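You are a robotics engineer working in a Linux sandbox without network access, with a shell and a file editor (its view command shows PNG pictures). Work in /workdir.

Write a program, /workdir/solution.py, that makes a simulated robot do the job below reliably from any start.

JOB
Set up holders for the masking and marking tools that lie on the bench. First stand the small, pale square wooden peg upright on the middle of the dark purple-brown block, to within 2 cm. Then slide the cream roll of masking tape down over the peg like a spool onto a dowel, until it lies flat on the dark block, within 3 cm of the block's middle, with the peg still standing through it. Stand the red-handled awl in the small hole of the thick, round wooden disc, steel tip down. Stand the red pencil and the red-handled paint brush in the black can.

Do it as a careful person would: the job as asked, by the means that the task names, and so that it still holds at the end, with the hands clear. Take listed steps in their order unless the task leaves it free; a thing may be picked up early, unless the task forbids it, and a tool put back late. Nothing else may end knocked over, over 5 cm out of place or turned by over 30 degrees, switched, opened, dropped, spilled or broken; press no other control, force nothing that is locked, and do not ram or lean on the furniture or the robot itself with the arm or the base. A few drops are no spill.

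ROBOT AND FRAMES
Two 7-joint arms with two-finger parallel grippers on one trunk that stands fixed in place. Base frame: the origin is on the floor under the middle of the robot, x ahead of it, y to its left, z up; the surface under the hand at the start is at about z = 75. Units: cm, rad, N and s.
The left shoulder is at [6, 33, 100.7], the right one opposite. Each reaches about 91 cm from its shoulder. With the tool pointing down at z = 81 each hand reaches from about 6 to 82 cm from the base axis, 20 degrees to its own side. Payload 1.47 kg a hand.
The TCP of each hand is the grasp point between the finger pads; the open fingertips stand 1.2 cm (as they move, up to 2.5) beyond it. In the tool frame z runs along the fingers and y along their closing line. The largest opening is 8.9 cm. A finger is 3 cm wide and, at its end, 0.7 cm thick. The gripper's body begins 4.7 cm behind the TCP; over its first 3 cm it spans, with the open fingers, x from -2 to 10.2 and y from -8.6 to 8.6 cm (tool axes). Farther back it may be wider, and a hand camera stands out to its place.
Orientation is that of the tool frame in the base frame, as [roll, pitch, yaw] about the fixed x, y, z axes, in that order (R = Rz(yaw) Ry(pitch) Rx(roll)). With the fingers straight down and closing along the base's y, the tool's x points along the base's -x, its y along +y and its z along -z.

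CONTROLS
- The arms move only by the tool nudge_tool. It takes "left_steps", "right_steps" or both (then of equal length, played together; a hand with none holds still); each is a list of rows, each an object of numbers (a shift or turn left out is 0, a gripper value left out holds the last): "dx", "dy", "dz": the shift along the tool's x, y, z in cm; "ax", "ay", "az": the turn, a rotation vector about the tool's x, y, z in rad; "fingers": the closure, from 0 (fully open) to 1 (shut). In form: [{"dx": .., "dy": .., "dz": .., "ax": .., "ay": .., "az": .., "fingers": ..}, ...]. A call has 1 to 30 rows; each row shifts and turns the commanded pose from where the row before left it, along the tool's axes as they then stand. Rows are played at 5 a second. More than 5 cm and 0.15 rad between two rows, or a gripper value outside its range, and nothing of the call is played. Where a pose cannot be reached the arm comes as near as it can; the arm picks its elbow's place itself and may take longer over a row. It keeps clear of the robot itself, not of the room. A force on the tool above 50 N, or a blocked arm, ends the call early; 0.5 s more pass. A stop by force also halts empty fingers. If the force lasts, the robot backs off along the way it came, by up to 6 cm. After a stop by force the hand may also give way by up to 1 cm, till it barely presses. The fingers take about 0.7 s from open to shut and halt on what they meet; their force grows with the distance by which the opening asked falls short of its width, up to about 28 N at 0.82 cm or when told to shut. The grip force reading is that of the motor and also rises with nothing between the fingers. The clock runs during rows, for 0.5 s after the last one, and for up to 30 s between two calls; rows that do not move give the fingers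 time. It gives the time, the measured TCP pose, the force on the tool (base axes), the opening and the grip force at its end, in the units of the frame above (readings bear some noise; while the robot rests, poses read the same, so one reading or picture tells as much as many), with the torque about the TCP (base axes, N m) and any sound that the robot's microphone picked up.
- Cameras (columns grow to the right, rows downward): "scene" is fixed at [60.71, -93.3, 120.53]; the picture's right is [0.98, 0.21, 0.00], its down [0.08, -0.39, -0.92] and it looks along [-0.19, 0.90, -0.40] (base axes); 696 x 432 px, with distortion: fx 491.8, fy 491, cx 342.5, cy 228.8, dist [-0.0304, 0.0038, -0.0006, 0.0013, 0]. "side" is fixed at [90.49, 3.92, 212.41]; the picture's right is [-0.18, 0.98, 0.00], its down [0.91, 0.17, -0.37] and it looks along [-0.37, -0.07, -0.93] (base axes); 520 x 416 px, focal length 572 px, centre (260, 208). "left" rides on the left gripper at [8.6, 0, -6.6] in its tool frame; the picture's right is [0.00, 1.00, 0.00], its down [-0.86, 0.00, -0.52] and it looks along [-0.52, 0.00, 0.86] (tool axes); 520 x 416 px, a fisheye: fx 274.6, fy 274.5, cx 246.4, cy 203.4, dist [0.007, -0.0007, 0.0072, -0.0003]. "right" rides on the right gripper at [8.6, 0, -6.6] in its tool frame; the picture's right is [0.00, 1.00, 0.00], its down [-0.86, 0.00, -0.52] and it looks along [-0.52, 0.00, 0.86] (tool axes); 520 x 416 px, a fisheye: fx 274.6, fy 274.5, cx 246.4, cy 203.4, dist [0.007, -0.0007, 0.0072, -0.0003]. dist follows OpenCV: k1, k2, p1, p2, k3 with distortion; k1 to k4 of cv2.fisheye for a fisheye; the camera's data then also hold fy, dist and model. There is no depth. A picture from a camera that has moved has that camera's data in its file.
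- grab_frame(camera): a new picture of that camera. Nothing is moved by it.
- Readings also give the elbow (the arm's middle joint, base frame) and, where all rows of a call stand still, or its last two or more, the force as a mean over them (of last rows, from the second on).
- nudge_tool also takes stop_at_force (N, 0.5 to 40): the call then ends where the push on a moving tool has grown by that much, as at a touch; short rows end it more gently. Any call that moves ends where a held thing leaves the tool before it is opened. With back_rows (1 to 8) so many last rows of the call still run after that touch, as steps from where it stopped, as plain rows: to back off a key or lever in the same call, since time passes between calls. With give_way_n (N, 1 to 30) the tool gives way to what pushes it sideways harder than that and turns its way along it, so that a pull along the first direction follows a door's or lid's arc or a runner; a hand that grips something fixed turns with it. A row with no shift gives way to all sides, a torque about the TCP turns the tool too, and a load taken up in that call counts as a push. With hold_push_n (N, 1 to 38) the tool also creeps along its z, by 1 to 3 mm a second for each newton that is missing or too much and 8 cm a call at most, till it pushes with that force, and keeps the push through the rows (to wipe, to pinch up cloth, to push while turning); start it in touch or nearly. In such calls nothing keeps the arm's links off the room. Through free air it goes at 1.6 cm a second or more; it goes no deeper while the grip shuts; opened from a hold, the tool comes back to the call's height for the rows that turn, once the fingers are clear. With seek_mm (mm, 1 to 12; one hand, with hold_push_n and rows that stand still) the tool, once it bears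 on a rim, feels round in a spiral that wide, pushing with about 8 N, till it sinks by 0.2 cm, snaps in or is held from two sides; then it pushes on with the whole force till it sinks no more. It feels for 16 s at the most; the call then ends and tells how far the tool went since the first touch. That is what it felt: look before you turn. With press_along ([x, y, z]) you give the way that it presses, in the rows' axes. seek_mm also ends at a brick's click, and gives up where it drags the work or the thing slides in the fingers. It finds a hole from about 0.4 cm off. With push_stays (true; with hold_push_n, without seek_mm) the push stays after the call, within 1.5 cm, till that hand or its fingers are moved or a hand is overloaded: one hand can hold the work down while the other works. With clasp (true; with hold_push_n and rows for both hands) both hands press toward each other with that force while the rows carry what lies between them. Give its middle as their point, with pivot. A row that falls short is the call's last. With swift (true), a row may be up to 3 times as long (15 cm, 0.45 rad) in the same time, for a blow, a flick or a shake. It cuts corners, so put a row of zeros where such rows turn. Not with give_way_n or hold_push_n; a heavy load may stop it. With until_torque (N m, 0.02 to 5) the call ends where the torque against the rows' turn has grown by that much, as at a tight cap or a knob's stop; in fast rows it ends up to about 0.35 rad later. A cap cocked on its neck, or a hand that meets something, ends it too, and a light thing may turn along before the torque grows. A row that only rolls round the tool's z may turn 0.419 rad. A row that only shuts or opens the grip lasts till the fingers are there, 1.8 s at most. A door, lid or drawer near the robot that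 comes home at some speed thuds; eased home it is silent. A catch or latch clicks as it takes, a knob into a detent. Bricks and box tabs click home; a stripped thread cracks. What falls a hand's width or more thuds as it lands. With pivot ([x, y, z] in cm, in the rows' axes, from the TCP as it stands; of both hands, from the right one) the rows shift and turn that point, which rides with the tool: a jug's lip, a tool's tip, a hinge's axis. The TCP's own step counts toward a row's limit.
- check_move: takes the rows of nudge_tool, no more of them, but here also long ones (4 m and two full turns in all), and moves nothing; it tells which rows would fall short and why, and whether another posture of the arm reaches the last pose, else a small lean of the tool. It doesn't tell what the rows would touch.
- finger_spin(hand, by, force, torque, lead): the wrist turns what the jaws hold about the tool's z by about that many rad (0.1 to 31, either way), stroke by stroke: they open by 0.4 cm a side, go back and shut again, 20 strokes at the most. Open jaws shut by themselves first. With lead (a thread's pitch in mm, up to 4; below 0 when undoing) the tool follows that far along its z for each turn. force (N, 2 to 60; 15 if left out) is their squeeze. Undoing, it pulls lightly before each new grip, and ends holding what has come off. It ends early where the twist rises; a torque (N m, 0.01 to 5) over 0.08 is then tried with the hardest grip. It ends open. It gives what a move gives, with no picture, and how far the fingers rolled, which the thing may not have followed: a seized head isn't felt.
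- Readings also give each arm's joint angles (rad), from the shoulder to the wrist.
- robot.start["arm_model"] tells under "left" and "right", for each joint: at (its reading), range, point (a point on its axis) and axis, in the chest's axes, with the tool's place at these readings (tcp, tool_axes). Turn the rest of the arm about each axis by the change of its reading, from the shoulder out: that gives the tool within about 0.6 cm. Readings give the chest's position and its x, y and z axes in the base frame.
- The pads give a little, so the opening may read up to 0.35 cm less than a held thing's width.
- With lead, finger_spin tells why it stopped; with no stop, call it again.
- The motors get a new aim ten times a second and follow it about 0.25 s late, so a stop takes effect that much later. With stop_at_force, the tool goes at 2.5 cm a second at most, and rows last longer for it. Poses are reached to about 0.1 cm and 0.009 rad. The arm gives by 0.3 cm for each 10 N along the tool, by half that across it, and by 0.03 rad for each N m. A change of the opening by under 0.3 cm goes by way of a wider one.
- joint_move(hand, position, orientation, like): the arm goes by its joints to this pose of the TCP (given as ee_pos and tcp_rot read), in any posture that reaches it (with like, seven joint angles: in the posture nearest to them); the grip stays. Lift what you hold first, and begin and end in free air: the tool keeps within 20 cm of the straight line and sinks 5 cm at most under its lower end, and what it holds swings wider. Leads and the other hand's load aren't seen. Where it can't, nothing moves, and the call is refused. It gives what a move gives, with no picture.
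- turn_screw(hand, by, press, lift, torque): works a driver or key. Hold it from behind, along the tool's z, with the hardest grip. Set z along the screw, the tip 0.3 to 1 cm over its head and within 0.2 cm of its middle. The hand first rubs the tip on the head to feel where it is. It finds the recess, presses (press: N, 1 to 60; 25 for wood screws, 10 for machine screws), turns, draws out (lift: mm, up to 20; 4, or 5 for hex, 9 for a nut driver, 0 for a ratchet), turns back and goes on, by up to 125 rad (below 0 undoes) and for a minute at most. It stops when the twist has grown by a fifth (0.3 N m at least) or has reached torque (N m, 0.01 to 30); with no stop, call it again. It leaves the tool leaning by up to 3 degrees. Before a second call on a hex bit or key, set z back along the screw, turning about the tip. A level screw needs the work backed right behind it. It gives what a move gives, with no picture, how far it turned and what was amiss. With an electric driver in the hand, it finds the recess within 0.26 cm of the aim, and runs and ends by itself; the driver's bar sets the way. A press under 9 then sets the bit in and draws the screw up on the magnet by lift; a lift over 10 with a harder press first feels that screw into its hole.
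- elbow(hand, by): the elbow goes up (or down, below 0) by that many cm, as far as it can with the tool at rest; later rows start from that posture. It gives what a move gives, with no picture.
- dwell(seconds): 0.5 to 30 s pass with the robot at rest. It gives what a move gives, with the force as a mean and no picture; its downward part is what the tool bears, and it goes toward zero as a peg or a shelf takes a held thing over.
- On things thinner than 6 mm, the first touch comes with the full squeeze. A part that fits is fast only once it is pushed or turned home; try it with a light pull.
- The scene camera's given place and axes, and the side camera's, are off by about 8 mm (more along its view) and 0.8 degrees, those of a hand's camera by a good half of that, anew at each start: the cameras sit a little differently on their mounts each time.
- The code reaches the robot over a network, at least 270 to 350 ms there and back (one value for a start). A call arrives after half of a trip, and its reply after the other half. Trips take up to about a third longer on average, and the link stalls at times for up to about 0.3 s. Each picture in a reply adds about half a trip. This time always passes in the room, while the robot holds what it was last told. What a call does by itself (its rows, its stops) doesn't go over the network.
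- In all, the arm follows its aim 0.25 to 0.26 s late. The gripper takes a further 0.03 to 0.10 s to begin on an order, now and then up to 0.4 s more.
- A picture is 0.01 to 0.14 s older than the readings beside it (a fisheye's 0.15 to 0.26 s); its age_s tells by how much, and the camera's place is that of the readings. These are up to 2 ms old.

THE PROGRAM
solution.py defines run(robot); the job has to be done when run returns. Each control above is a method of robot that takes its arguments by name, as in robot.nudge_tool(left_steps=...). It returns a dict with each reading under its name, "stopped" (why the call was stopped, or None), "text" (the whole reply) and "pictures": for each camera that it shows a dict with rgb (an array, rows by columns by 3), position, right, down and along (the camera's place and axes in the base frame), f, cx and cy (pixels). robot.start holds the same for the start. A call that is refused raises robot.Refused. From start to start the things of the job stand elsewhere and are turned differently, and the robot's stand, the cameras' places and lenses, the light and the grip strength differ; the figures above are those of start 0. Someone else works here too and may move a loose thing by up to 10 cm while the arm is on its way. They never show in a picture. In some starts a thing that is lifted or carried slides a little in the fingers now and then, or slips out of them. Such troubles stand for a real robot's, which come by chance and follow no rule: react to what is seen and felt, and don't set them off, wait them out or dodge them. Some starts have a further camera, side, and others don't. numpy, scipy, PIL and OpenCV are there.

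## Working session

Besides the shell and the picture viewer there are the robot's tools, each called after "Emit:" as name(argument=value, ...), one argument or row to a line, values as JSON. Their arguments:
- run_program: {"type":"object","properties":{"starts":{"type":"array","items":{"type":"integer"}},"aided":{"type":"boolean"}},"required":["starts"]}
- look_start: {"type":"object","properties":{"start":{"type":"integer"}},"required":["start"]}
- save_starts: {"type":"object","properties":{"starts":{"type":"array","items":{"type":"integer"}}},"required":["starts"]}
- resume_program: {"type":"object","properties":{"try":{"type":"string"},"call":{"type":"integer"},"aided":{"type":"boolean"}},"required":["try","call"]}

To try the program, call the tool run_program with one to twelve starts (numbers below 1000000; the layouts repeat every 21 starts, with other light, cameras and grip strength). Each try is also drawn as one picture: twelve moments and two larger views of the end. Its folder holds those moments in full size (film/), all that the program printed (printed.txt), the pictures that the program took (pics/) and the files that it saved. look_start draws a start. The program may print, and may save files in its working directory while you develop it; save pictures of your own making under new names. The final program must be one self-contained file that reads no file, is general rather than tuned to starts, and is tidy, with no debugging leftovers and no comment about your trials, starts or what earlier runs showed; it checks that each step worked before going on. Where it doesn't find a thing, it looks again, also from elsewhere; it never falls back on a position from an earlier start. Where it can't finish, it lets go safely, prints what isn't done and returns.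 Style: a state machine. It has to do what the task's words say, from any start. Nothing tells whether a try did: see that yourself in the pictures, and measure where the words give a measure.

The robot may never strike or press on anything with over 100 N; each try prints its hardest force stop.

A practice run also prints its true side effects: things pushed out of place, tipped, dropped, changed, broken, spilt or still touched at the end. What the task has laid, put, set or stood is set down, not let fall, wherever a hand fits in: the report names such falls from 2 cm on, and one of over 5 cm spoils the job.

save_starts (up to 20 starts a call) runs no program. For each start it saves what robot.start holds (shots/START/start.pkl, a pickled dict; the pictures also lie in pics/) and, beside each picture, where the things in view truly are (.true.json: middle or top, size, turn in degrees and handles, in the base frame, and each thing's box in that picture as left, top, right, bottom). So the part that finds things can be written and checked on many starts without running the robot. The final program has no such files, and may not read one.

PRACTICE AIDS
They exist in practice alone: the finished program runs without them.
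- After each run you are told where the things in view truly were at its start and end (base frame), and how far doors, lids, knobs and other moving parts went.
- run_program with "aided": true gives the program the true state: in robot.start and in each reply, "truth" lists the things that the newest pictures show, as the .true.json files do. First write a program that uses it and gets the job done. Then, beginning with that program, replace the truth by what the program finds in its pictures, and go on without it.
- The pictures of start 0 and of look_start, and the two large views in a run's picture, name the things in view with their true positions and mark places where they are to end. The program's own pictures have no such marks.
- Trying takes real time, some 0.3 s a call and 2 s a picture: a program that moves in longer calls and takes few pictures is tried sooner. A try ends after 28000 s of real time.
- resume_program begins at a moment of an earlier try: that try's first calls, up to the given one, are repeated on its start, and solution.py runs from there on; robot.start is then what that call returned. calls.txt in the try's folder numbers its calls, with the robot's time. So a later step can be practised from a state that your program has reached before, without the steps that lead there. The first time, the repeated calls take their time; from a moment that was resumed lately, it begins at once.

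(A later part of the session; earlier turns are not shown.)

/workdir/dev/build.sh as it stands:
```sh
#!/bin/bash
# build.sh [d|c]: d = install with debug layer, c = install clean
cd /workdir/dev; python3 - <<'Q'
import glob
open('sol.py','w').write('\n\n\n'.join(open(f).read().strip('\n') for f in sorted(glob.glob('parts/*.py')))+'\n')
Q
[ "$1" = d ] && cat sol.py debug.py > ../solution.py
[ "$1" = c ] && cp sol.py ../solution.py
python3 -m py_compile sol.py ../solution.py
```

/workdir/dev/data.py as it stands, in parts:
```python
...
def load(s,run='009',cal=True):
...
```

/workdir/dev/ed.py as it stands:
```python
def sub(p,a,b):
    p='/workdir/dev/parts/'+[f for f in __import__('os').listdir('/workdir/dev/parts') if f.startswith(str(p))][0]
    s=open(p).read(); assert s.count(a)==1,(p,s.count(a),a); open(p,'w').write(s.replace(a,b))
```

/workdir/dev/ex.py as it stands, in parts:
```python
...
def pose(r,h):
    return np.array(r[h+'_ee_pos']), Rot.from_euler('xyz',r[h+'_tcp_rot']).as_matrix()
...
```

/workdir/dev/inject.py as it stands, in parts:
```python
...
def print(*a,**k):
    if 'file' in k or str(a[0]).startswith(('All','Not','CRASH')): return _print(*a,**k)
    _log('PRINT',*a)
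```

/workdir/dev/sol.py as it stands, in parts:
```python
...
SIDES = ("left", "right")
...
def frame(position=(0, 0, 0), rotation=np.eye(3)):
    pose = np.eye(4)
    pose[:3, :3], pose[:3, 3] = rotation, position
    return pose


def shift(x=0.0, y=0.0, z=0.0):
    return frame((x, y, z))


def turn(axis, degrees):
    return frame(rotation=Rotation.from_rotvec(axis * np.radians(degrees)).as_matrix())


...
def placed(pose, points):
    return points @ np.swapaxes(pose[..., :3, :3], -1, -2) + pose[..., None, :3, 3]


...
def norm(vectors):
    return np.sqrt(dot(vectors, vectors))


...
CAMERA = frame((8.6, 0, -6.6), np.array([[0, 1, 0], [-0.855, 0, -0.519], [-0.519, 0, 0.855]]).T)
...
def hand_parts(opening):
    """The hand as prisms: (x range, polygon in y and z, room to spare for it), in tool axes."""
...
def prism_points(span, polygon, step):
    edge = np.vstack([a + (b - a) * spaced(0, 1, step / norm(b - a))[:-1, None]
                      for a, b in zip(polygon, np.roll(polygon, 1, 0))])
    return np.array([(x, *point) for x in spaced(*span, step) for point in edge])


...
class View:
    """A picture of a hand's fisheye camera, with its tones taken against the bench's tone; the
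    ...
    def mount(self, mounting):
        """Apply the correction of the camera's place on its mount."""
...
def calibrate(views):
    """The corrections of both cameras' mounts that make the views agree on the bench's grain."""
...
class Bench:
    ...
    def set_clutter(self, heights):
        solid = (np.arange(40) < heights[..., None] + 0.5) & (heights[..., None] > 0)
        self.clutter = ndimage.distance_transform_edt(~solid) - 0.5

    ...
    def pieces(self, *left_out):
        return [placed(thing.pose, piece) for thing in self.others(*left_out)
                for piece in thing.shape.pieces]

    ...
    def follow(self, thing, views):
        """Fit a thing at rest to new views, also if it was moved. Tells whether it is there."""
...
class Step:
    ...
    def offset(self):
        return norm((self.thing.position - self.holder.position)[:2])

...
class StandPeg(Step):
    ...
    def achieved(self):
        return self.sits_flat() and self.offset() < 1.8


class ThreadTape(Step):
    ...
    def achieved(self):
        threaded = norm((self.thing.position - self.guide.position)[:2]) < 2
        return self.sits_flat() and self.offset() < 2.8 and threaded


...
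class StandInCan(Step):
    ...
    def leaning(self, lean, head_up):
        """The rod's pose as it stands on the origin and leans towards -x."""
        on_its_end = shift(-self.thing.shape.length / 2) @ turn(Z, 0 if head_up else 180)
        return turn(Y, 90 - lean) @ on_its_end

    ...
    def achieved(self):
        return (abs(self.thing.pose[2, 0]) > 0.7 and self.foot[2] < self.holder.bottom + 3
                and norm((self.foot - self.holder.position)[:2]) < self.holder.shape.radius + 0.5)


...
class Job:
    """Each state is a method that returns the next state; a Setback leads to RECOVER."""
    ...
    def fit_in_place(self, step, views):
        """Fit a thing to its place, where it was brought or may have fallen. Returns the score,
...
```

View /workdir/runs/020_start607/film.png

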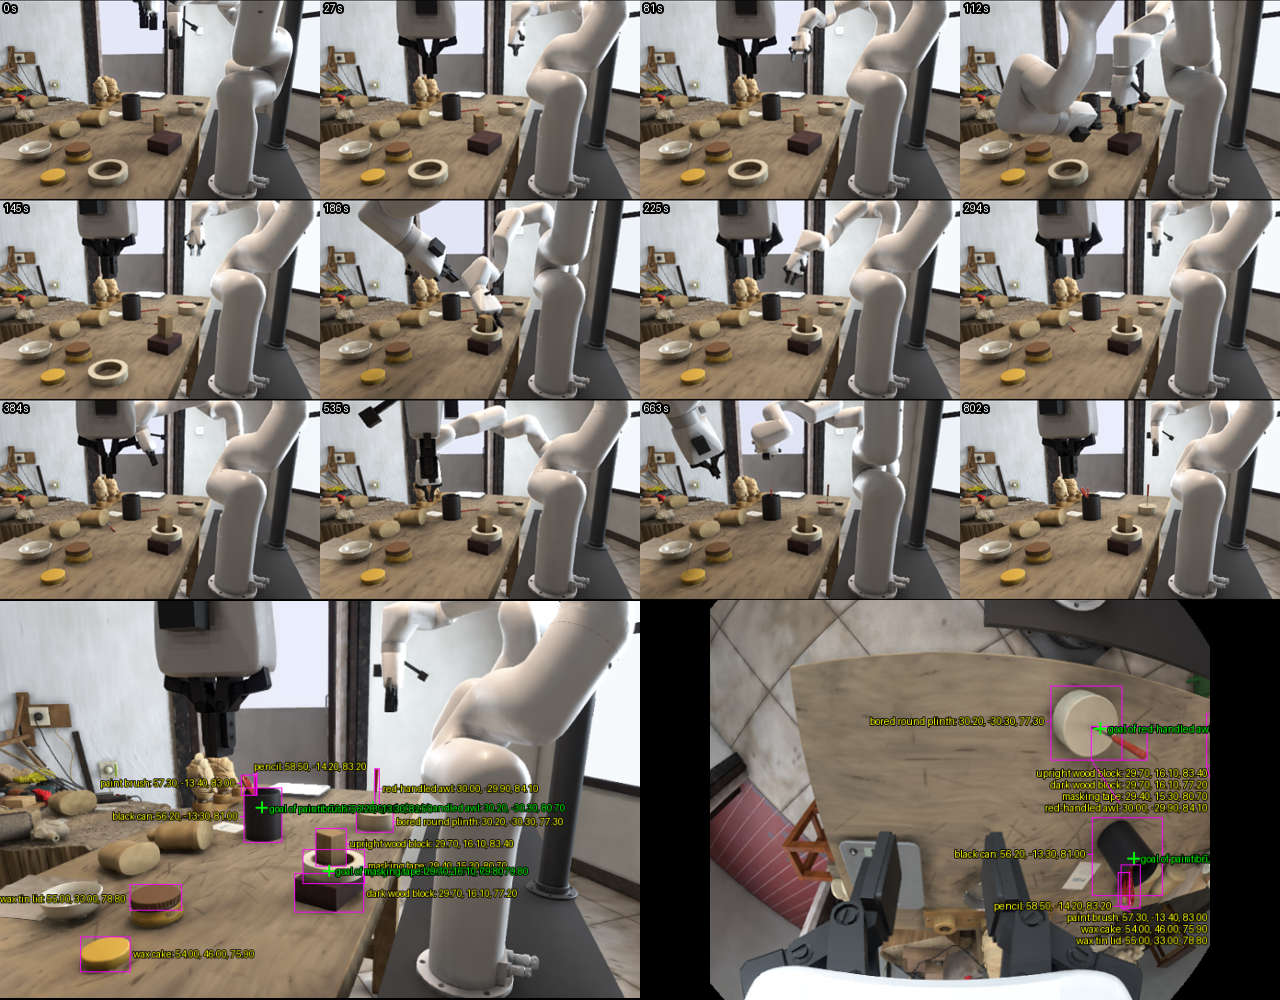

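View /workdir/runs/020_start600/film.png

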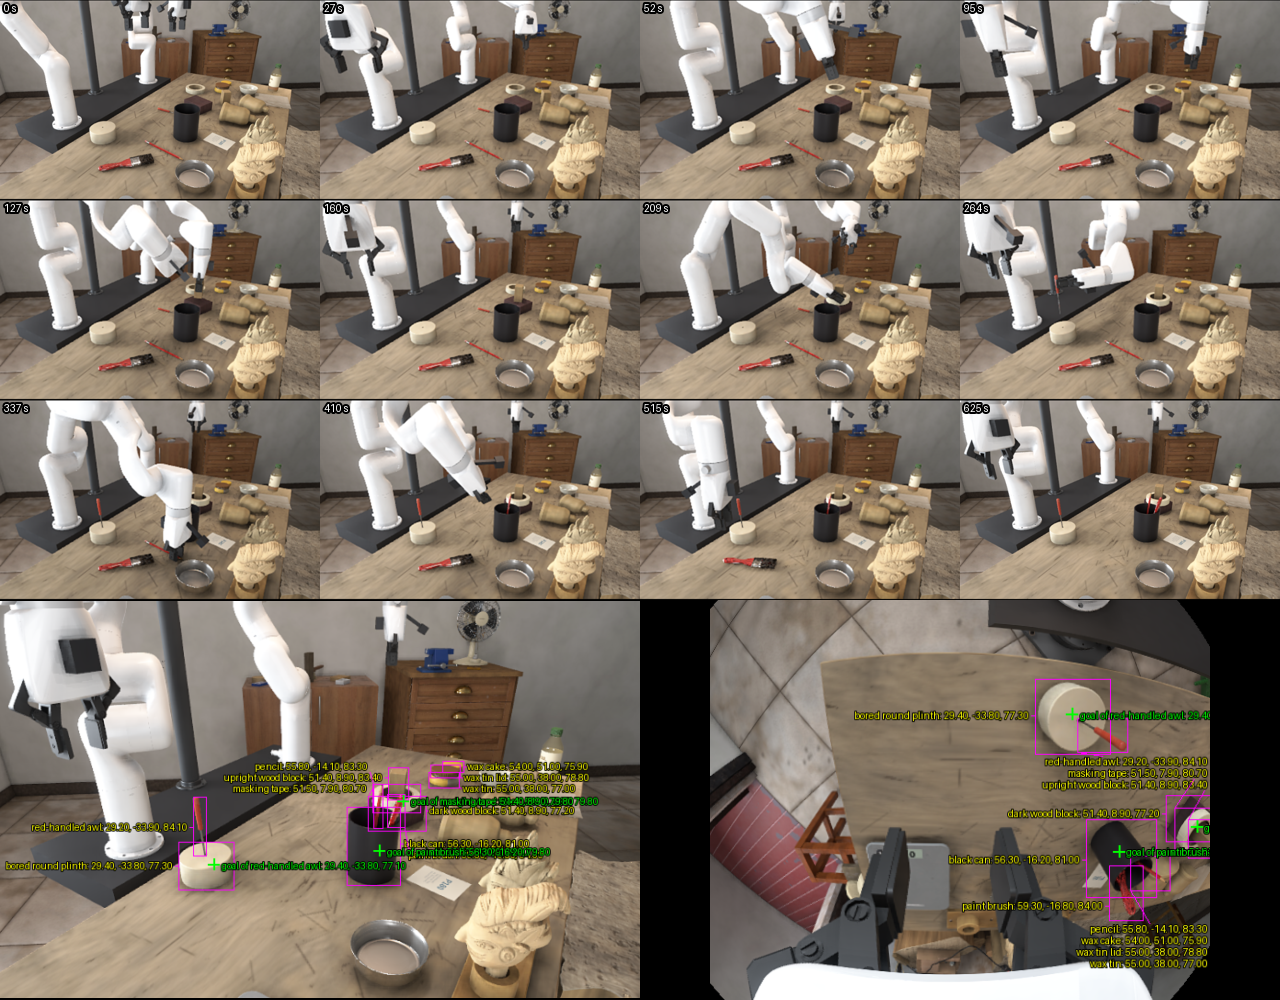

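Emit:
run_program(
  starts=[609,610,611,612,613,614,615,616,617,618,619,620],
  aided=false,
)

```text
start 609: the program ran to its end; ended at 807 s after 337 calls; force stops 0; side effects: none; picture: runs/021_start609/film.png
truly, at the start (base frame, cm): upright wood block middle [59.3, 13.4, 78.9], turned -116.0 degrees; dark wood block middle [47.6, 1.3, 77.2], turned 97.0 degrees; masking tape middle [40.6, 25.9, 76.2], turned 87.0 degrees; red-handled awl middle [52.5, -7.0, 75.4], turned -90.0 degrees; bored round plinth middle [36.3, -20.7, 77.3], turned 36.0 degrees; pencil middle [64.9, -34.9, 75.4], turned 87.0 degrees; black can middle [59.0, -16.3, 81.0], turned 25.0 degrees; paint brush middle [52.9, -37.1, 75.7], turned -139.0 degrees
truly, at the end (base frame, cm): upright wood block middle [47.5, 1.4, 83.4], turned -135.0 degrees; dark wood block middle [47.6, 1.3, 77.2], turned 97.0 degrees; masking tape middle [48.2, 1.0, 80.7], turned 80.0 degrees; red-handled awl middle [36.0, -20.7, 84.1], turned 114.0 degrees; bored round plinth middle [36.3, -20.7, 77.3], turned 36.0 degrees; pencil middle [61.4, -17.1, 82.9], turned 91.0 degrees; black can middle [59.0, -16.3, 81.0], turned 25.0 degrees; paint brush middle [60.1, -16.3, 83.0], turned 174.0 degrees
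truly, parts that move: kitchen scale tare button slides from 0 (shut) to 2 (open) mm: -0 at the start, -0 to -0 on the way, -0 at the end
ALIGN: the peg has slid in the fingers
stand the peg on the block: done
GRASP: the left hand was stopped: stopped in row 7 (left hand): the held thing left the tool; the commanded pose is now the measured one
stand the peg on the block: done
stand the peg on the block: done
GRASP: the left hand was stopped: stopped in row 7 (left hand): the held thing left the tool; the commanded pose is now the measured one
stand the peg on the block: done
slide the tape over the peg: done
APPROACH: the awl is not where it was
stand the awl in the disc: done
stand the pencil in the can: done
stand the brush in the can: done
slide the tape over the peg: done
stand the awl in the disc: done
All done.

start 610: the program ran to its end; ended at 503 s after 212 calls; force stops 0; side effects: none; picture: runs/021_start610/film.png
truly, at the start (base frame, cm): upright wood block middle [47.7, 1.6, 78.9], turned -165.0 degrees; dark wood block middle [34.6, 3.6, 77.2], turned 108.0 degrees; masking tape middle [42.9, 26.3, 76.2], turned 125.0 degrees; red-handled awl middle [47.5, -7.0, 75.4], turned -90.0 degrees; bored round plinth middle [33.0, -28.1, 77.3], turned 160.0 degrees; pencil middle [70.5, -29.3, 75.4], turned -165.0 degrees; black can middle [52.4, -16.2, 81.0], turned 2.0 degrees; paint brush middle [54.2, -33.0, 75.7], turned 59.0 degrees
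truly, at the end (base frame, cm): upright wood block middle [34.6, 3.6, 83.4], turned -179.0 degrees; dark wood block middle [34.6, 3.6, 77.2], turned 108.0 degrees; masking tape middle [35.5, 3.9, 80.7], turned 93.0 degrees; red-handled awl middle [32.5, -27.6, 84.0], turned -99.0 degrees; bored round plinth middle [33.0, -28.1, 77.3], turned 160.0 degrees; pencil middle [54.5, -17.6, 83.2], turned -77.0 degrees; black can middle [52.4, -16.2, 81.0], turned 2.0 degrees; paint brush middle [53.6, -16.5, 83.0], turned 153.0 degrees; wax cake middle [59.0, 46.0, 75.9], turned -90.0 degrees
truly, parts that move: kitchen scale tare button slides from 0 (shut) to 2 (open) mm: -0 at the start, -0 to -0 on the way, -0 at the end
stand the peg on the block: done
slide the tape over the peg: done
stand the awl in the disc: done
stand the pencil in the can: done
stand the brush in the can: done
slide the tape over the peg: done
stand the awl in the disc: done
All done.

start 611: the program ran to its end; ended at 490 s after 212 calls; force stops 0; side effects: none; picture: runs/021_start611/film.png
truly, at the start (base frame, cm): upright wood block middle [56.6, 34.6, 78.9], turned 118.0 degrees; dark wood block middle [38.5, 7.0, 77.2], turned -160.0 degrees; masking tape middle [63.0, 15.0, 76.2], turned -132.0 degrees; red-handled awl middle [52.5, -2.0, 75.4], turned -90.0 degrees; bored round plinth middle [44.4, -19.0, 77.3], turned -58.0 degrees; pencil middle [61.1, -34.5, 75.4], turned 153.0 degrees; black can middle [59.6, -10.9, 81.0], turned -10.0 degrees; paint brush middle [37.7, -46.3, 75.7], turned 35.0 degrees
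truly, at the end (base frame, cm): upright wood block middle [38.6, 7.0, 83.4], turned 75.0 degrees; dark wood block middle [38.5, 7.0, 77.2], turned -160.0 degrees; masking tape middle [39.4, 6.9, 80.7], turned -161.0 degrees; red-handled awl middle [44.0, -18.8, 84.1], turned -128.0 degrees; bored round plinth middle [44.4, -19.0, 77.3], turned -58.0 degrees; pencil middle [59.4, -8.8, 83.2], turned 92.0 degrees; black can middle [59.6, -10.9, 81.0], turned -10.0 degrees; paint brush middle [57.1, -10.6, 84.2], turned -11.0 degrees
truly, parts that move: kitchen scale tare button slides from 0 (shut) to 2 (open) mm: -0 at the start, -0 to -0 on the way, -0 at the end
stand the peg on the block: done
slide the tape over the peg: done
stand the awl in the disc: done
stand the pencil in the can: done
stand the brush in the can: done
slide the tape over the peg: done
stand the awl in the disc: done
All done.

start 612: the program ran to its end; ended at 551 s after 225 calls; force stops 0; side effects: none; picture: runs/021_start612/film.png
truly, at the start (base frame, cm): upright wood block middle [52.6, 4.1, 78.9], turned 111.0 degrees; dark wood block middle [35.2, 0.2, 77.2], turned -166.0 degrees; masking tape middle [38.0, 15.4, 76.2], turned 26.0 degrees; red-handled awl middle [47.5, -7.0, 75.4], turned -90.0 degrees; bored round plinth middle [45.6, -24.4, 77.3], turned -152.0 degrees; pencil middle [62.3, -46.6, 75.4], turned -67.0 degrees; black can middle [59.9, -17.5, 81.0], turned 5.0 degrees; paint brush middle [50.4, -43.9, 75.7], turned -82.0 degrees
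truly, at the end (base frame, cm): upright wood block middle [35.1, 0.1, 83.4], turned 120.0 degrees; dark wood block middle [35.2, 0.2, 77.2], turned -166.0 degrees; masking tape middle [35.6, -0.6, 80.7], turned -14.0 degrees; red-handled awl middle [45.4, -25.1, 84.0], turned -153.0 degrees; bored round plinth middle [45.6, -24.4, 77.3], turned -152.0 degrees; pencil middle [60.1, -16.7, 82.5], turned -82.0 degrees; black can middle [59.9, -17.5, 81.0], turned 5.0 degrees; paint brush middle [57.4, -17.0, 84.2], turned -12.0 degrees; wax cake middle [59.0, 46.0, 75.9], turned -90.0 degrees
truly, parts that move: kitchen scale tare button slides from 0 (shut) to 2 (open) mm: -0 at the start, -0 to -0 on the way, -0 at the end
stand the peg on the block: done
slide the tape over the peg: done
stand the awl in the disc: done
APPROACH: the pencil is not where it was
stand the pencil in the can: done
stand the brush in the can: done
slide the tape over the peg: done
stand the awl in the disc: done
All done.

start 613: the program ran to its end; ended at 496 s after 220 calls; force stops 0; side effects: none; picture: runs/021_start613/film.png
truly, at the start (base frame, cm): upright wood block middle [45.1, -6.5, 78.9], turned -66.0 degrees; dark wood block middle [26.5, 5.8, 77.2], turned 150.0 degrees; masking tape middle [29.1, 22.3, 76.2], turned -158.0 degrees; red-handled awl middle [42.5, -2.0, 75.4], turned -90.0 degrees; bored round plinth middle [32.0, -10.9, 77.3], turned -77.0 degrees; pencil middle [61.9, -14.1, 75.4], turned 87.0 degrees; black can middle [46.4, -18.8, 81.0], turned -126.0 degrees; paint brush middle [43.6, -39.8, 75.7], turned 146.0 degrees; pale torso blank middle [71.4, 5.9, 78.2], turned 96.0 degrees
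truly, at the end (base frame, cm): upright wood block middle [26.5, 5.9, 83.4], turned -30.0 degrees; dark wood block middle [26.5, 5.8, 77.2], turned 150.0 degrees; masking tape middle [27.1, 6.6, 80.7], turned -134.0 degrees; red-handled awl middle [31.3, -10.9, 84.0], turned -59.0 degrees; bored round plinth middle [32.0, -10.9, 77.3], turned -77.0 degrees; pencil middle [44.0, -19.0, 82.9], turned 77.0 degrees; black can middle [46.4, -18.8, 81.0], turned -127.0 degrees; paint brush middle [45.3, -18.3, 83.0], turned -17.0 degrees; wax cake middle [54.0, 51.0, 75.9], turned -90.0 degrees; wax tin lid middle [55.0, 38.0, 78.8], turned -90.0 degrees; wax tin middle [55.0, 38.0, 77.0], turned -90.0 degrees; kitchen scale tare button middle [57.4, -66.5, 76.9], slid to -0.0 (shut 0.0, open 0.2)
truly, parts that move: kitchen scale tare button slides from 0 (shut) to 2 (open) mm: -0 at the start, -0 to -0 on the way, -0 at the end
stand the peg on the block: done
slide the tape over the peg: done
stand the awl in the disc: done
stand the pencil in the can: done
stand the brush in the can: done
slide the tape over the peg: done
stand the awl in the disc: done
All done.

start 614: the program ran to its end; ended at 740 s after 310 calls; force stops 0; side effects: none; picture: runs/021_start614/film.png
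truly, at the start (base frame, cm): upright wood block middle [57.2, 29.8, 78.9], turned -133.0 degrees; dark wood block middle [38.0, -14.5, 77.2], turned -91.0 degrees; masking tape middle [40.5, 21.1, 76.2], turned 171.0 degrees; red-handled awl middle [52.5, -2.0, 75.4], turned -90.0 degrees; bored round plinth middle [53.5, -16.8, 77.3], turned 50.0 degrees; pencil middle [58.8, -40.0, 75.4], turned -84.0 degrees; black can middle [57.9, 6.7, 81.0], turned 22.0 degrees; paint brush middle [44.5, -45.6, 75.7], turned -145.0 degrees
truly, at the end (base frame, cm): upright wood block middle [38.0, -14.5, 83.4], turned 179.0 degrees; dark wood block middle [38.0, -14.5, 77.2], turned -91.0 degrees; masking tape middle [38.1, -13.8, 80.7], turned -29.0 degrees; red-handled awl middle [53.3, -16.1, 84.0], turned -159.0 degrees; bored round plinth middle [53.5, -16.8, 77.3], turned 50.0 degrees; pencil middle [60.4, 6.6, 83.3], turned -41.0 degrees; black can middle [57.9, 6.7, 81.0], turned 22.0 degrees; paint brush middle [58.9, 7.2, 83.0], turned -161.0 degrees
truly, parts that move: kitchen scale tare button slides from 0 (shut) to 2 (open) mm: -0 at the start, -0 to -0 on the way, -0 at the end
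ALIGN: the peg has slid in the fingers
stand the peg on the block: done
GRASP: the left hand was stopped: stopped in row 7 (left hand): the held thing left the tool; the commanded pose is now the measured one
stand the peg on the block: done
slide the tape over the peg: done
stand the awl in the disc: done
APPROACH: the pencil is not where it was
stand the pencil in the can: done
GRASP: the right hand was stopped: stopped in row 1 (right hand): the held thing left the tool; the commanded pose is now the measured one
stand the pencil in the can: done
stand the brush in the can: done
slide the tape over the peg: done
stand the awl in the disc: done
All done.

start 615: the program ran to its end; ended at 547 s after 234 calls; force stops 0; side effects: none; picture: runs/021_start615/film.png
truly, at the start (base frame, cm): upright wood block middle [65.5, 6.4, 78.9], turned -32.0 degrees; dark wood block middle [42.1, 16.2, 77.2], turned 145.0 degrees; masking tape middle [48.0, 36.1, 76.2], turned 36.0 degrees; red-handled awl middle [52.5, -2.0, 75.4], turned -90.0 degrees; bored round plinth middle [37.6, -30.1, 77.3], turned 95.0 degrees; pencil middle [66.4, -20.7, 75.4], turned -177.0 degrees; black can middle [65.4, -10.9, 81.0], turned -5.0 degrees; paint brush middle [53.7, -32.8, 75.7], turned -125.0 degrees
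truly, at the end (base frame, cm): upright wood block middle [42.0, 16.3, 83.4], turned -29.0 degrees; dark wood block middle [42.1, 16.2, 77.2], turned 145.0 degrees; masking tape middle [42.6, 16.0, 80.7], turned -22.0 degrees; red-handled awl middle [37.5, -30.8, 84.0], turned -32.0 degrees; bored round plinth middle [37.6, -30.1, 77.3], turned 95.0 degrees; pencil middle [67.8, -11.3, 82.9], turned 101.0 degrees; black can middle [65.4, -10.9, 81.0], turned -5.0 degrees; paint brush middle [66.5, -10.9, 82.9], turned 176.0 degrees
truly, parts that move: kitchen scale tare button slides from 0 (shut) to 2 (open) mm: -0 at the start, -0 to -0 on the way, -0 at the end
stand the peg on the block: done
slide the tape over the peg: done
stand the awl in the disc: done
stand the pencil in the can: done
stand the brush in the can: done
APPROACH: the pencil is not where it was
stand the pencil in the can: done
slide the tape over the peg: done
stand the awl in the disc: done
All done.

start 616: the program ran to its end; ended at 574 s after 243 calls; force stops 0; side effects: none; picture: runs/021_start616/film.png
truly, at the start (base frame, cm): upright wood block middle [61.9, 0.9, 78.9], turned 170.0 degrees; dark wood block middle [40.4, 4.3, 77.2], turned 22.0 degrees; masking tape middle [31.1, 22.2, 76.2], turned -158.0 degrees; red-handled awl middle [47.5, -7.0, 75.4], turned -90.0 degrees; bored round plinth middle [43.8, -17.8, 77.3], turned 123.0 degrees; pencil middle [59.6, -50.1, 75.4], turned -152.0 degrees; black can middle [62.3, -30.2, 81.0], turned 72.0 degrees; paint brush middle [44.1, -46.5, 75.7], turned -98.0 degrees
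truly, at the end (base frame, cm): upright wood block middle [40.3, 4.4, 83.4], turned -179.0 degrees; dark wood block middle [40.4, 4.3, 77.2], turned 22.0 degrees; masking tape middle [41.0, 4.4, 80.7], turned -142.0 degrees; red-handled awl middle [44.3, -17.3, 84.0], turned 155.0 degrees; bored round plinth middle [43.8, -17.8, 77.3], turned 123.0 degrees; pencil middle [62.5, -29.5, 82.5], turned -112.0 degrees; black can middle [62.4, -30.2, 81.0], turned 71.0 degrees; paint brush middle [65.2, -30.9, 84.2], turned -156.0 degrees; wax cake middle [59.0, 46.0, 75.9], turned -90.0 degrees
truly, parts that move: kitchen scale tare button slides from 0 (shut) to 2 (open) mm: -0 at the start, -0 to -0 on the way, -0 at the end
stand the peg on the block: done
slide the tape over the peg: done
GRASP: the left hand was stopped: stopped in row 8 (left hand): the held thing left the tool; the commanded pose is now the measured one
stand the awl in the disc: done
stand the pencil in the can: done
stand the brush in the can: done
slide the tape over the peg: done
stand the awl in the disc: done
All done.

start 617: the program ran to its end; ended at 581 s after 244 calls; force stops 0; side effects: none; picture: runs/021_start617/film.png
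truly, at the start (base frame, cm): upright wood block middle [49.3, -1.1, 78.9], turned -148.0 degrees; dark wood block middle [50.9, 10.5, 77.2], turned -39.0 degrees; masking tape middle [42.4, 26.6, 76.2], turned 57.0 degrees; red-handled awl middle [52.5, -7.0, 75.4], turned -90.0 degrees; bored round plinth middle [47.6, -32.9, 77.3], turned -22.0 degrees; pencil middle [58.7, -32.1, 75.4], turned 77.0 degrees; black can middle [63.8, -16.5, 81.0], turned -11.0 degrees; paint brush middle [51.3, -45.5, 75.7], turned -7.0 degrees
truly, at the end (base frame, cm): upright wood block middle [50.9, 10.5, 83.4], turned -135.0 degrees; dark wood block middle [50.9, 10.5, 77.2], turned -39.0 degrees; masking tape middle [51.4, 11.1, 80.7], turned 89.0 degrees; red-handled awl middle [47.3, -33.0, 84.1], turned -166.0 degrees; bored round plinth middle [47.6, -32.9, 77.3], turned -22.0 degrees; pencil middle [66.2, -16.8, 82.9], turned 100.0 degrees; black can middle [63.8, -16.5, 81.0], turned -10.0 degrees; paint brush middle [64.9, -16.3, 83.0], turned -176.0 degrees
truly, parts that move: kitchen scale tare button slides from 0 (shut) to 2 (open) mm: -0 at the start, -0 to -0 on the way, -0 at the end
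stand the peg on the block: done
slide the tape over the peg: done
stand the awl in the disc: done
GRASP: the pencil is not between the fingers
stand the pencil in the can: done
stand the brush in the can: done
slide the tape over the peg: done
stand the awl in the disc: done
All done.

start 618: the program ran to its end; ended at 506 s after 216 calls; force stops 0; side effects: none; picture: runs/021_start618/film.png
truly, at the start (base frame, cm): upright wood block middle [50.3, 24.2, 78.9], turned -120.0 degrees; dark wood block middle [53.0, 11.5, 77.2], turned 176.0 degrees; masking tape middle [31.5, 26.6, 76.2], turned -30.0 degrees; red-handled awl middle [47.5, -7.0, 75.4], turned -90.0 degrees; bored round plinth middle [34.2, -38.4, 77.3], turned -26.0 degrees; pencil middle [59.0, -39.9, 75.4], turned 69.0 degrees; black can middle [61.8, -17.7, 81.0], turned -180.0 degrees; paint brush middle [51.3, -36.0, 75.7], turned -83.0 degrees
truly, at the end (base frame, cm): upright wood block middle [53.0, 11.6, 83.4], turned -135.0 degrees; dark wood block middle [53.0, 11.5, 77.2], turned 176.0 degrees; masking tape middle [52.6, 10.7, 80.7], turned -42.0 degrees; red-handled awl middle [33.6, -38.0, 84.0], turned -134.0 degrees; bored round plinth middle [34.2, -38.4, 77.3], turned -26.0 degrees; pencil middle [62.2, -18.3, 82.4], turned 128.0 degrees; black can middle [61.8, -17.7, 81.0], turned -180.0 degrees; paint brush middle [60.3, -20.7, 84.2], turned 71.0 degrees; wax cake middle [59.0, 46.0, 75.9], turned -90.0 degrees
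truly, parts that move: kitchen scale tare button slides from 0 (shut) to 2 (open) mm: -0 at the start, -0 to -0 on the way, -0 at the end
stand the peg on the block: done
slide the tape over the peg: done
stand the awl in the disc: done
stand the pencil in the can: done
stand the brush in the can: done
slide the tape over the peg: done
stand the awl in the disc: done
All done.

start 619: the program ran to its end; ended at 484 s after 208 calls; force stops 0; side effects: none; picture: runs/021_start619/film.png
truly, at the start (base frame, cm): upright wood block middle [59.1, -2.5, 78.9], turned 102.0 degrees; dark wood block middle [38.4, 20.2, 77.2], turned -156.0 degrees; masking tape middle [43.3, 44.4, 76.2], turned 104.0 degrees; red-handled awl middle [47.5, -2.0, 75.4], turned -90.0 degrees; bored round plinth middle [30.1, -30.5, 77.3], turned 3.0 degrees; pencil middle [58.8, -30.3, 75.4], turned 12.0 degrees; black can middle [52.9, -14.8, 81.0], turned 111.0 degrees; paint brush middle [44.5, -49.5, 75.7], turned -30.0 degrees
truly, at the end (base frame, cm): upright wood block middle [38.4, 20.1, 83.4], turned 136.0 degrees; dark wood block middle [38.4, 20.2, 77.2], turned -156.0 degrees; masking tape middle [38.9, 19.7, 80.7], turned 33.0 degrees; red-handled awl middle [30.3, -31.2, 84.0], turned -10.0 degrees; bored round plinth middle [30.1, -30.5, 77.3], turned 3.0 degrees; pencil middle [52.0, -13.0, 83.2], turned 108.0 degrees; black can middle [52.9, -14.8, 81.0], turned 111.0 degrees; paint brush middle [49.4, -15.2, 84.2], turned 1.0 degrees; wax cake middle [59.0, 51.0, 75.9], turned -90.0 degrees; wax tin lid middle [60.0, 38.0, 78.8], turned -90.0 degrees
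truly, parts that move: kitchen scale tare button slides from 0 (shut) to 2 (open) mm: -0 at the start, -0 to -0 on the way, -0 at the end
stand the peg on the block: done
slide the tape over the peg: done
stand the awl in the disc: done
stand the pencil in the can: done
stand the brush in the can: done
slide the tape over the peg: done
stand the awl in the disc: done
All done.

start 620: the program ran to its end; ended at 679 s after 271 calls; force stops 0; side effects: none; picture: runs/021_start620/film.png
truly, at the start (base frame, cm): upright wood block middle [53.1, 2.9, 78.9], turned 127.0 degrees; dark wood block middle [30.0, 5.6, 77.2], turned 94.0 degrees; masking tape middle [43.7, 23.4, 76.2], turned 166.0 degrees; red-handled awl middle [47.5, -7.0, 75.4], turned -90.0 degrees; bored round plinth middle [41.7, -19.8, 77.3], turned 86.0 degrees; pencil middle [60.1, -34.0, 75.4], turned -173.0 degrees; black can middle [62.2, -21.3, 81.0], turned -102.0 degrees; paint brush middle [50.4, -49.1, 75.7], turned -39.0 degrees
truly, at the end (base frame, cm): upright wood block middle [30.0, 5.6, 83.4], turned 105.0 degrees; dark wood block middle [30.0, 5.6, 77.2], turned 94.0 degrees; masking tape middle [30.4, 4.8, 80.7], turned -146.0 degrees; red-handled awl middle [42.0, -19.7, 84.1], turned -39.0 degrees; bored round plinth middle [41.7, -19.8, 77.3], turned 86.0 degrees; pencil middle [62.5, -20.6, 82.4], turned -102.0 degrees; black can middle [62.2, -21.3, 81.0], turned -103.0 degrees; paint brush middle [59.3, -19.3, 84.2], turned -34.0 degrees; wax cake middle [59.0, 46.0, 75.9], turned -90.0 degrees
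truly, parts that move: kitchen scale tare button slides from 0 (shut) to 2 (open) mm: -0 at the start, -0 to -0 on the way, -0 at the end
GRASP: the right hand was stopped: stopped in row 8 (right hand): the held thing left the tool; the commanded pose is now the measured one
stand the peg on the block: done
slide the tape over the peg: done
APPROACH: the awl is not where it was
stand the awl in the disc: done
stand the pencil in the can: done
stand the brush in the can: done
slide the tape over the peg: done
stand the awl in the disc: done
All done.
```

```bash
cd /workdir; tail -48 runs/021_start615/calls.txt | tr '\n' ';'; echo; ls runs/021_start615/pics/*.png | tail -16 | xargs -n1 basename | tr '\n' ' '; python3 - <<'Q'
import cv2,glob,numpy as np
fs=sorted(glob.glob('/workdir/runs/021_start615/pics/*.png'))[-13:-4]
ims=[]
for f in fs:
    im=cv2.imread(f); cv2.putText(im,f.split('/')[-1],(5,20),0,.6,(0,255,255),2); ims.append(im)
cv2.imwrite('/tmp/m.png',np.vstack([np.hstack(ims[i:i+3]) for i in (0,3,6)]))
Q
```

```text
187 438.1 s joint_move;188 438.4 s grab_frame;189 439.0 s grab_frame;190 443.1 s nudge_tool;191 443.4 s grab_frame;192 444.0 s grab_frame;193 446.8 s nudge_tool;194 447.1 s grab_frame;195 447.8 s grab_frame;196 456.0 s nudge_tool;197 459.2 s nudge_tool;198 463.1 s nudge_tool;199 463.4 s grab_frame;200 464.0 s grab_frame;201 466.6 s nudge_tool;202 468.9 s nudge_tool;203 472.1 s nudge_tool;204 475.0 s joint_move;205 476.9 s joint_move;206 480.2 s joint_move;207 482.1 s joint_move;208 482.5 s grab_frame;209 485.5 s joint_move;210 487.2 s joint_move;211 487.6 s grab_frame;212 497.8 s joint_move;213 499.0 s nudge_tool;214 501.7 s joint_move;215 503.5 s joint_move;216 503.9 s grab_frame;217 507.9 s joint_move;218 509.8 s joint_move;219 512.9 s joint_move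;220 513.3 s grab_frame;221 516.8 s joint_move;222 517.2 s grab_frame;223 522.7 s joint_move;224 525.7 s joint_move;225 526.1 s grab_frame;226 529.8 s joint_move;227 530.1 s grab_frame;228 533.4 s joint_move;229 536.9 s joint_move;230 537.3 s grab_frame;231 540.8 s joint_move;232 542.8 s joint_move;233 543.2 s grab_frame;234 547.3 s joint_move;
225_right.png 227_left.png 228_right.png 230_left.png 231_right.png 236_left.png 237_right.png 245_right.png 248_right.png 254_left.png 258_right.png 260_right.png 264_left.png 266_left.png 269_right.png 272_right.png 
```

View /tmp/m.png

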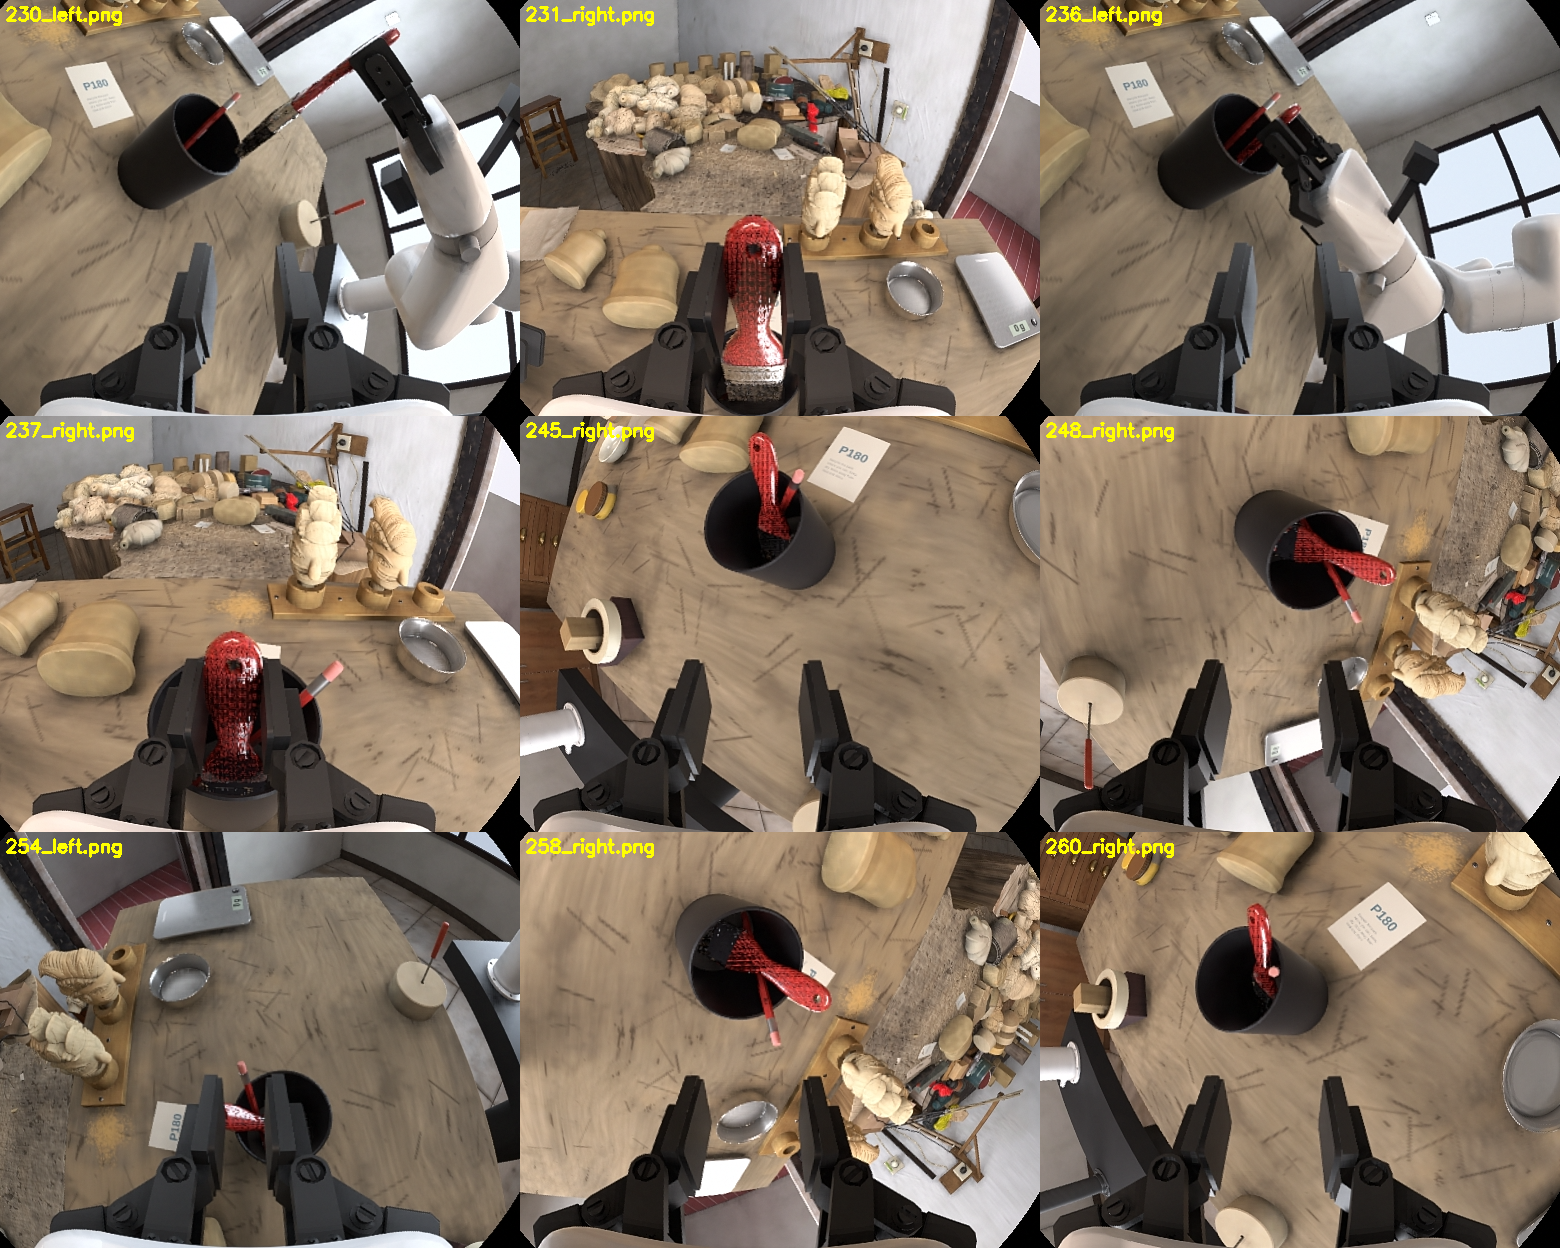

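```bash
cd /workdir/dev; cat ../runs/021_start615/pics/245_right.json | head -c 700; echo; ls ../runs/021_start615/pics/*.png | head -24 | xargs -n1 basename | tr '\n' ' '; cat > t_615.py <<'Q'
import json,glob,sys,pickle,warnings; warnings.simplefilter('ignore')
import sol; from sol import *
np.set_printoptions(precision=2,suppress=True,linewidth=160)
D='/workdir/runs/021_start615/pics/'
def view(f,mount,opening,things=[]):
    p=json.load(open(f[:-4]+'.json')); p['rgb']=cv2.imread(f)[...,::-1]; side='left' if 'left' in f[-9:] else 'right'
    cam=frame(p['position'],Rotation.from_matrix(np.column_stack([p['right'],p['down'],p['along']])).as_matrix()); tool=cam@inv(CAMERA)
    parts=[placed(tool,prism_points(s,g,1.5)) for s,g,_ in hand_parts(opening)]
    return View(p,side,mount[side],np.float32([4.8,.2,.27]),parts,things)
fs=[f for f in sorted(glob.glob(D+'*.png')) if not f.split('/')[-1].startswith('000') and ('left' in f or 'right' in f)]
m=calibrate([view(f,dict.fromkeys(SIDES,np.eye(4)),0) for f in fs[:16]])
class Rb: start=pickle.load(open('../shots/6/start.pkl','rb'))
for seed in range(8):
    sol.RANDOM=np.random.default_rng(seed)
    j=Job(Rb()); b=j.bench; b.set_clutter(np.zeros(b.flat.shape)); b['can'].pose=shift(65.4,-10.9,81); pe,br=j.steps[3:]
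    early=[view(D+n,m,3.8,b.pieces()) for n in ('230_left.png','236_left.png')]
    pe.is_set_down=br.is_set_down=True
    pe.place=shift(65.4,-10.9,75.4)@pe.leaning(8,True)
    j.fit_in_place(pe,early[:1]); 
    br.place=shift(65.4-1.5,-10.9,75.4)@turn(Z,180)@br.leaning(18,True); br.thing.pose=br.place
    vs=[view(D+n,m,3.8,b.pieces()) for n in ('245_right.png','248_right.png')]
    b.follow(b['can'],vs)
    s=j.fit_in_place(pe,vs); print(seed,'pencil',round(s,2),pe.thing.position,pe.thing.pose[:3,0],'foot',pe.foot,norm((pe.foot-b['can'].position)[:2]).round(1),pe.achieved(),end=' | ')
    s=j.fit_in_place(br,vs); print('brush',round(s,2),br.thing.position,br.achieved())
Q
python3 t_615.py
```

```text
{"position": [61.07, -24.02, 106.5], "right": [0.3618, -0.825, -0.4341], "down": [-0.9198, -0.3918, -0.022], "along": [-0.1519, 0.4073, -0.9006], "f": 274.6, "cx": 246.4, "cy": 203.4, "fy": 274.5, "dist": [0.007, -0.0007, 0.0072, -0.0003], "model": "fisheye", "age_s": 0.212}
000_left.png 000_right.png 000_scene.png 000_side.png 006_left.png 008_left.png 011_left.png 013_left.png 016_left.png 018_left.png 021_left.png 023_left.png 028_right.png 030_right.png 033_right.png 036_right.png 038_right.png 041_right.png 043_right.png 046_right.png 053_left.png 056_left.png 070_left.png 071_right.png 0 pencil 0.61 [ 67.27 -11.1   82.98] [-0.19  0.52 -0.83] foot [65.69 -6.66 75.79] 4.2 True | brush 0.71 [ 66.24 -10.74  83.16] True
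1 pencil 0.64 [ 68.13 -11.22  82.97] [-0.05  0.51 -0.86] foot [67.72 -6.87 75.56] 4.5 True | brush 0.71 [ 66.29 -10.73  83.22] True
2 pencil 0.64 [ 68.15 -11.21  82.94] [-0.02  0.51 -0.86] foot [67.96 -6.88 75.52] 4.7 True | brush 0.71 [ 66.31 -10.76  83.17] True
3 pencil 0.62 [ 68.63 -11.37  83.16] [ 0.08  0.5  -0.86] foot [69.31 -7.08 75.73] 5.4 False | brush 0.7 [ 66.31 -10.81  83.11] True
4 pencil 0.66 [ 68.49 -11.24  82.96] [ 0.05  0.51 -0.86] foot [68.91 -6.93 75.52] 5.2 True | brush 0.7 [ 66.23 -10.86  83.12] True
5 pencil 0.64 [ 68.44 -11.22  82.95] [ 0.03  0.51 -0.86] foot [68.71 -6.9  75.52] 5.1 True | brush 0.71 [ 66.31 -10.78  83.18] True
6 pencil 0.63 [ 67.97 -11.23  82.97] [-0.08  0.51 -0.86] foot [67.3  -6.9  75.57] 4.3 True | brush 0.7 [ 66.28 -10.74  83.19] True
7 pencil 0.64 [ 68.4  -11.22  82.94] [ 0.03  0.51 -0.86] foot [68.63 -6.89 75.52] 5.0 True | brush 0.7 [ 66.17 -10.86  83.12] True
```

```bash
cd /workdir/dev; PYTHONPATH=. python3 - <<'Q'
from ed import sub
sub(80, '''                and norm((self.foot - self.holder.position)[:2]) < self.holder.shape.radius + 0.5)''',
'''                and self.offset() < self.holder.shape.radius)''')
Q
bash build.sh; python3 t_615.py | cut -c1-150; cd ..; sed -n 128,172p runs/021_start617/calls.txt | tr '\n' ';'; echo; grep -n grab runs/021_start617/calls.txt | wc -l; python3 - <<'Q'
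import glob
fs=[f for f in sorted(glob.glob('/workdir/runs/021_start617/pics/*.png')) if '000_' not in f]
g=[l.split()[:2] for l in open('/workdir/runs/021_start617/calls.txt') if 'grab' in l]
print([(a,b,f.split('/')[-1]) for (a,b),f in zip(g,fs)][38:62])
Q
```

```text
0 pencil 0.61 [ 67.27 -11.1   82.98] [-0.19  0.52 -0.83] foot [65.69 -6.66 75.79] 4.2 True | brush 0.71 [ 66.24 -10.74  83.16] True
1 pencil 0.64 [ 68.13 -11.22  82.97] [-0.05  0.51 -0.86] foot [67.72 -6.87 75.56] 4.5 True | brush 0.71 [ 66.29 -10.73  83.22] True
2 pencil 0.64 [ 68.15 -11.21  82.94] [-0.02  0.51 -0.86] foot [67.96 -6.88 75.52] 4.7 True | brush 0.71 [ 66.31 -10.76  83.17] True
3 pencil 0.62 [ 68.63 -11.37  83.16] [ 0.08  0.5  -0.86] foot [69.31 -7.08 75.73] 5.4 True | brush 0.7 [ 66.31 -10.81  83.11] True
4 pencil 0.66 [ 68.49 -11.24  82.96] [ 0.05  0.51 -0.86] foot [68.91 -6.93 75.52] 5.2 True | brush 0.7 [ 66.23 -10.86  83.12] True
5 pencil 0.64 [ 68.44 -11.22  82.95] [ 0.03  0.51 -0.86] foot [68.71 -6.9  75.52] 5.1 True | brush 0.71 [ 66.31 -10.78  83.18] True
6 pencil 0.63 [ 67.97 -11.23  82.97] [-0.08  0.51 -0.86] foot [67.3  -6.9  75.57] 4.3 True | brush 0.7 [ 66.28 -10.74  83.19] True
7 pencil 0.64 [ 68.4  -11.22  82.94] [ 0.03  0.51 -0.86] foot [68.63 -6.89 75.52] 5.0 True | brush 0.7 [ 66.17 -10.86  83.12] True
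128 278.0 s nudge_tool;129 279.3 s nudge_tool;130 281.5 s nudge_tool;131 283.4 s nudge_tool;132 286.5 s joint_move;133 289.0 s joint_move;134 291.6 s joint_move;135 291.9 s grab_frame;136 294.6 s joint_move;137 296.5 s joint_move;138 296.9 s grab_frame;139 307.6 s nudge_tool;140 310.2 s joint_move;141 312.4 s joint_move;142 314.5 s joint_move;143 316.7 s joint_move;144 317.1 s grab_frame;145 322.9 s nudge_tool;146 323.3 s grab_frame;147 326.0 s nudge_tool;148 328.2 s nudge_tool;149 329.2 s nudge_tool;150 330.7 s nudge_tool;151 332.3 s nudge_tool;152 334.8 s nudge_tool;153 336.2 s nudge_tool;154 339.2 s joint_move;155 339.6 s grab_frame;156 344.0 s joint_move;157 344.4 s grab_frame;158 347.9 s joint_move;159 349.8 s joint_move;160 350.1 s grab_frame;161 353.3 s joint_move;162 353.7 s grab_frame;163 380.9 s nudge_tool;164 383.2 s joint_move;165 385.2 s joint_move;166 385.6 s grab_frame;167 391.4 s nudge_tool;168 391.8 s grab_frame;169 394.6 s nudge_tool;170 396.8 s nudge_tool;171 397.9 s nudge_tool;172 399.1 s nudge_tool;
71
[('122', '267.1', '149_left.png'), ('123', '267.6', '150_right.png'), ('125', '270.5', '152_left.png'), ('126', '271.1', '153_right.png'), ('135', '291.9', '164_right.png'), ('138', '296.9', '167_right.png'), ('144', '317.1', '174_right.png'), ('146', '323.3', '176_right.png'), ('155', '339.6', '186_right.png'), ('157', '344.4', '189_right.png'), ('160', '350.1', '192_right.png'), ('162', '353.7', '194_right.png'), ('166', '385.6', '199_right.png'), ('168', '391.8', '201_right.png'), ('179', '413.9', '213_left.png'), ('180', '414.4', '214_right.png'), ('182', '419.7', '216_left.png'), ('183', '420.2', '217_right.png'), ('193', '449.9', '228_right.png'), ('195', '454.6', '231_right.png'), ('199', '470.2', '235_right.png'), ('201', '477.0', '237_right.png'),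 ('212', '501.4', '249_left.png'), ('213', '502.0', '250_right.png')]
```

```bash
cd /workdir; python3 - <<'Q'
import cv2,numpy as np
D='/workdir/runs/021_start617/pics/'
ims=[]
for n in ('174_right','176_right','186_right','189_right','199_right','201_right'):
    im=cv2.imread(D+n+'.png'); cv2.putText(im,n,(5,20),0,.6,(0,255,255),2); ims.append(im)
cv2.imwrite('/tmp/m.png',np.vstack([np.hstack(ims[i:i+3]) for i in (0,3)]))
Q
```

```text
(no output)
```

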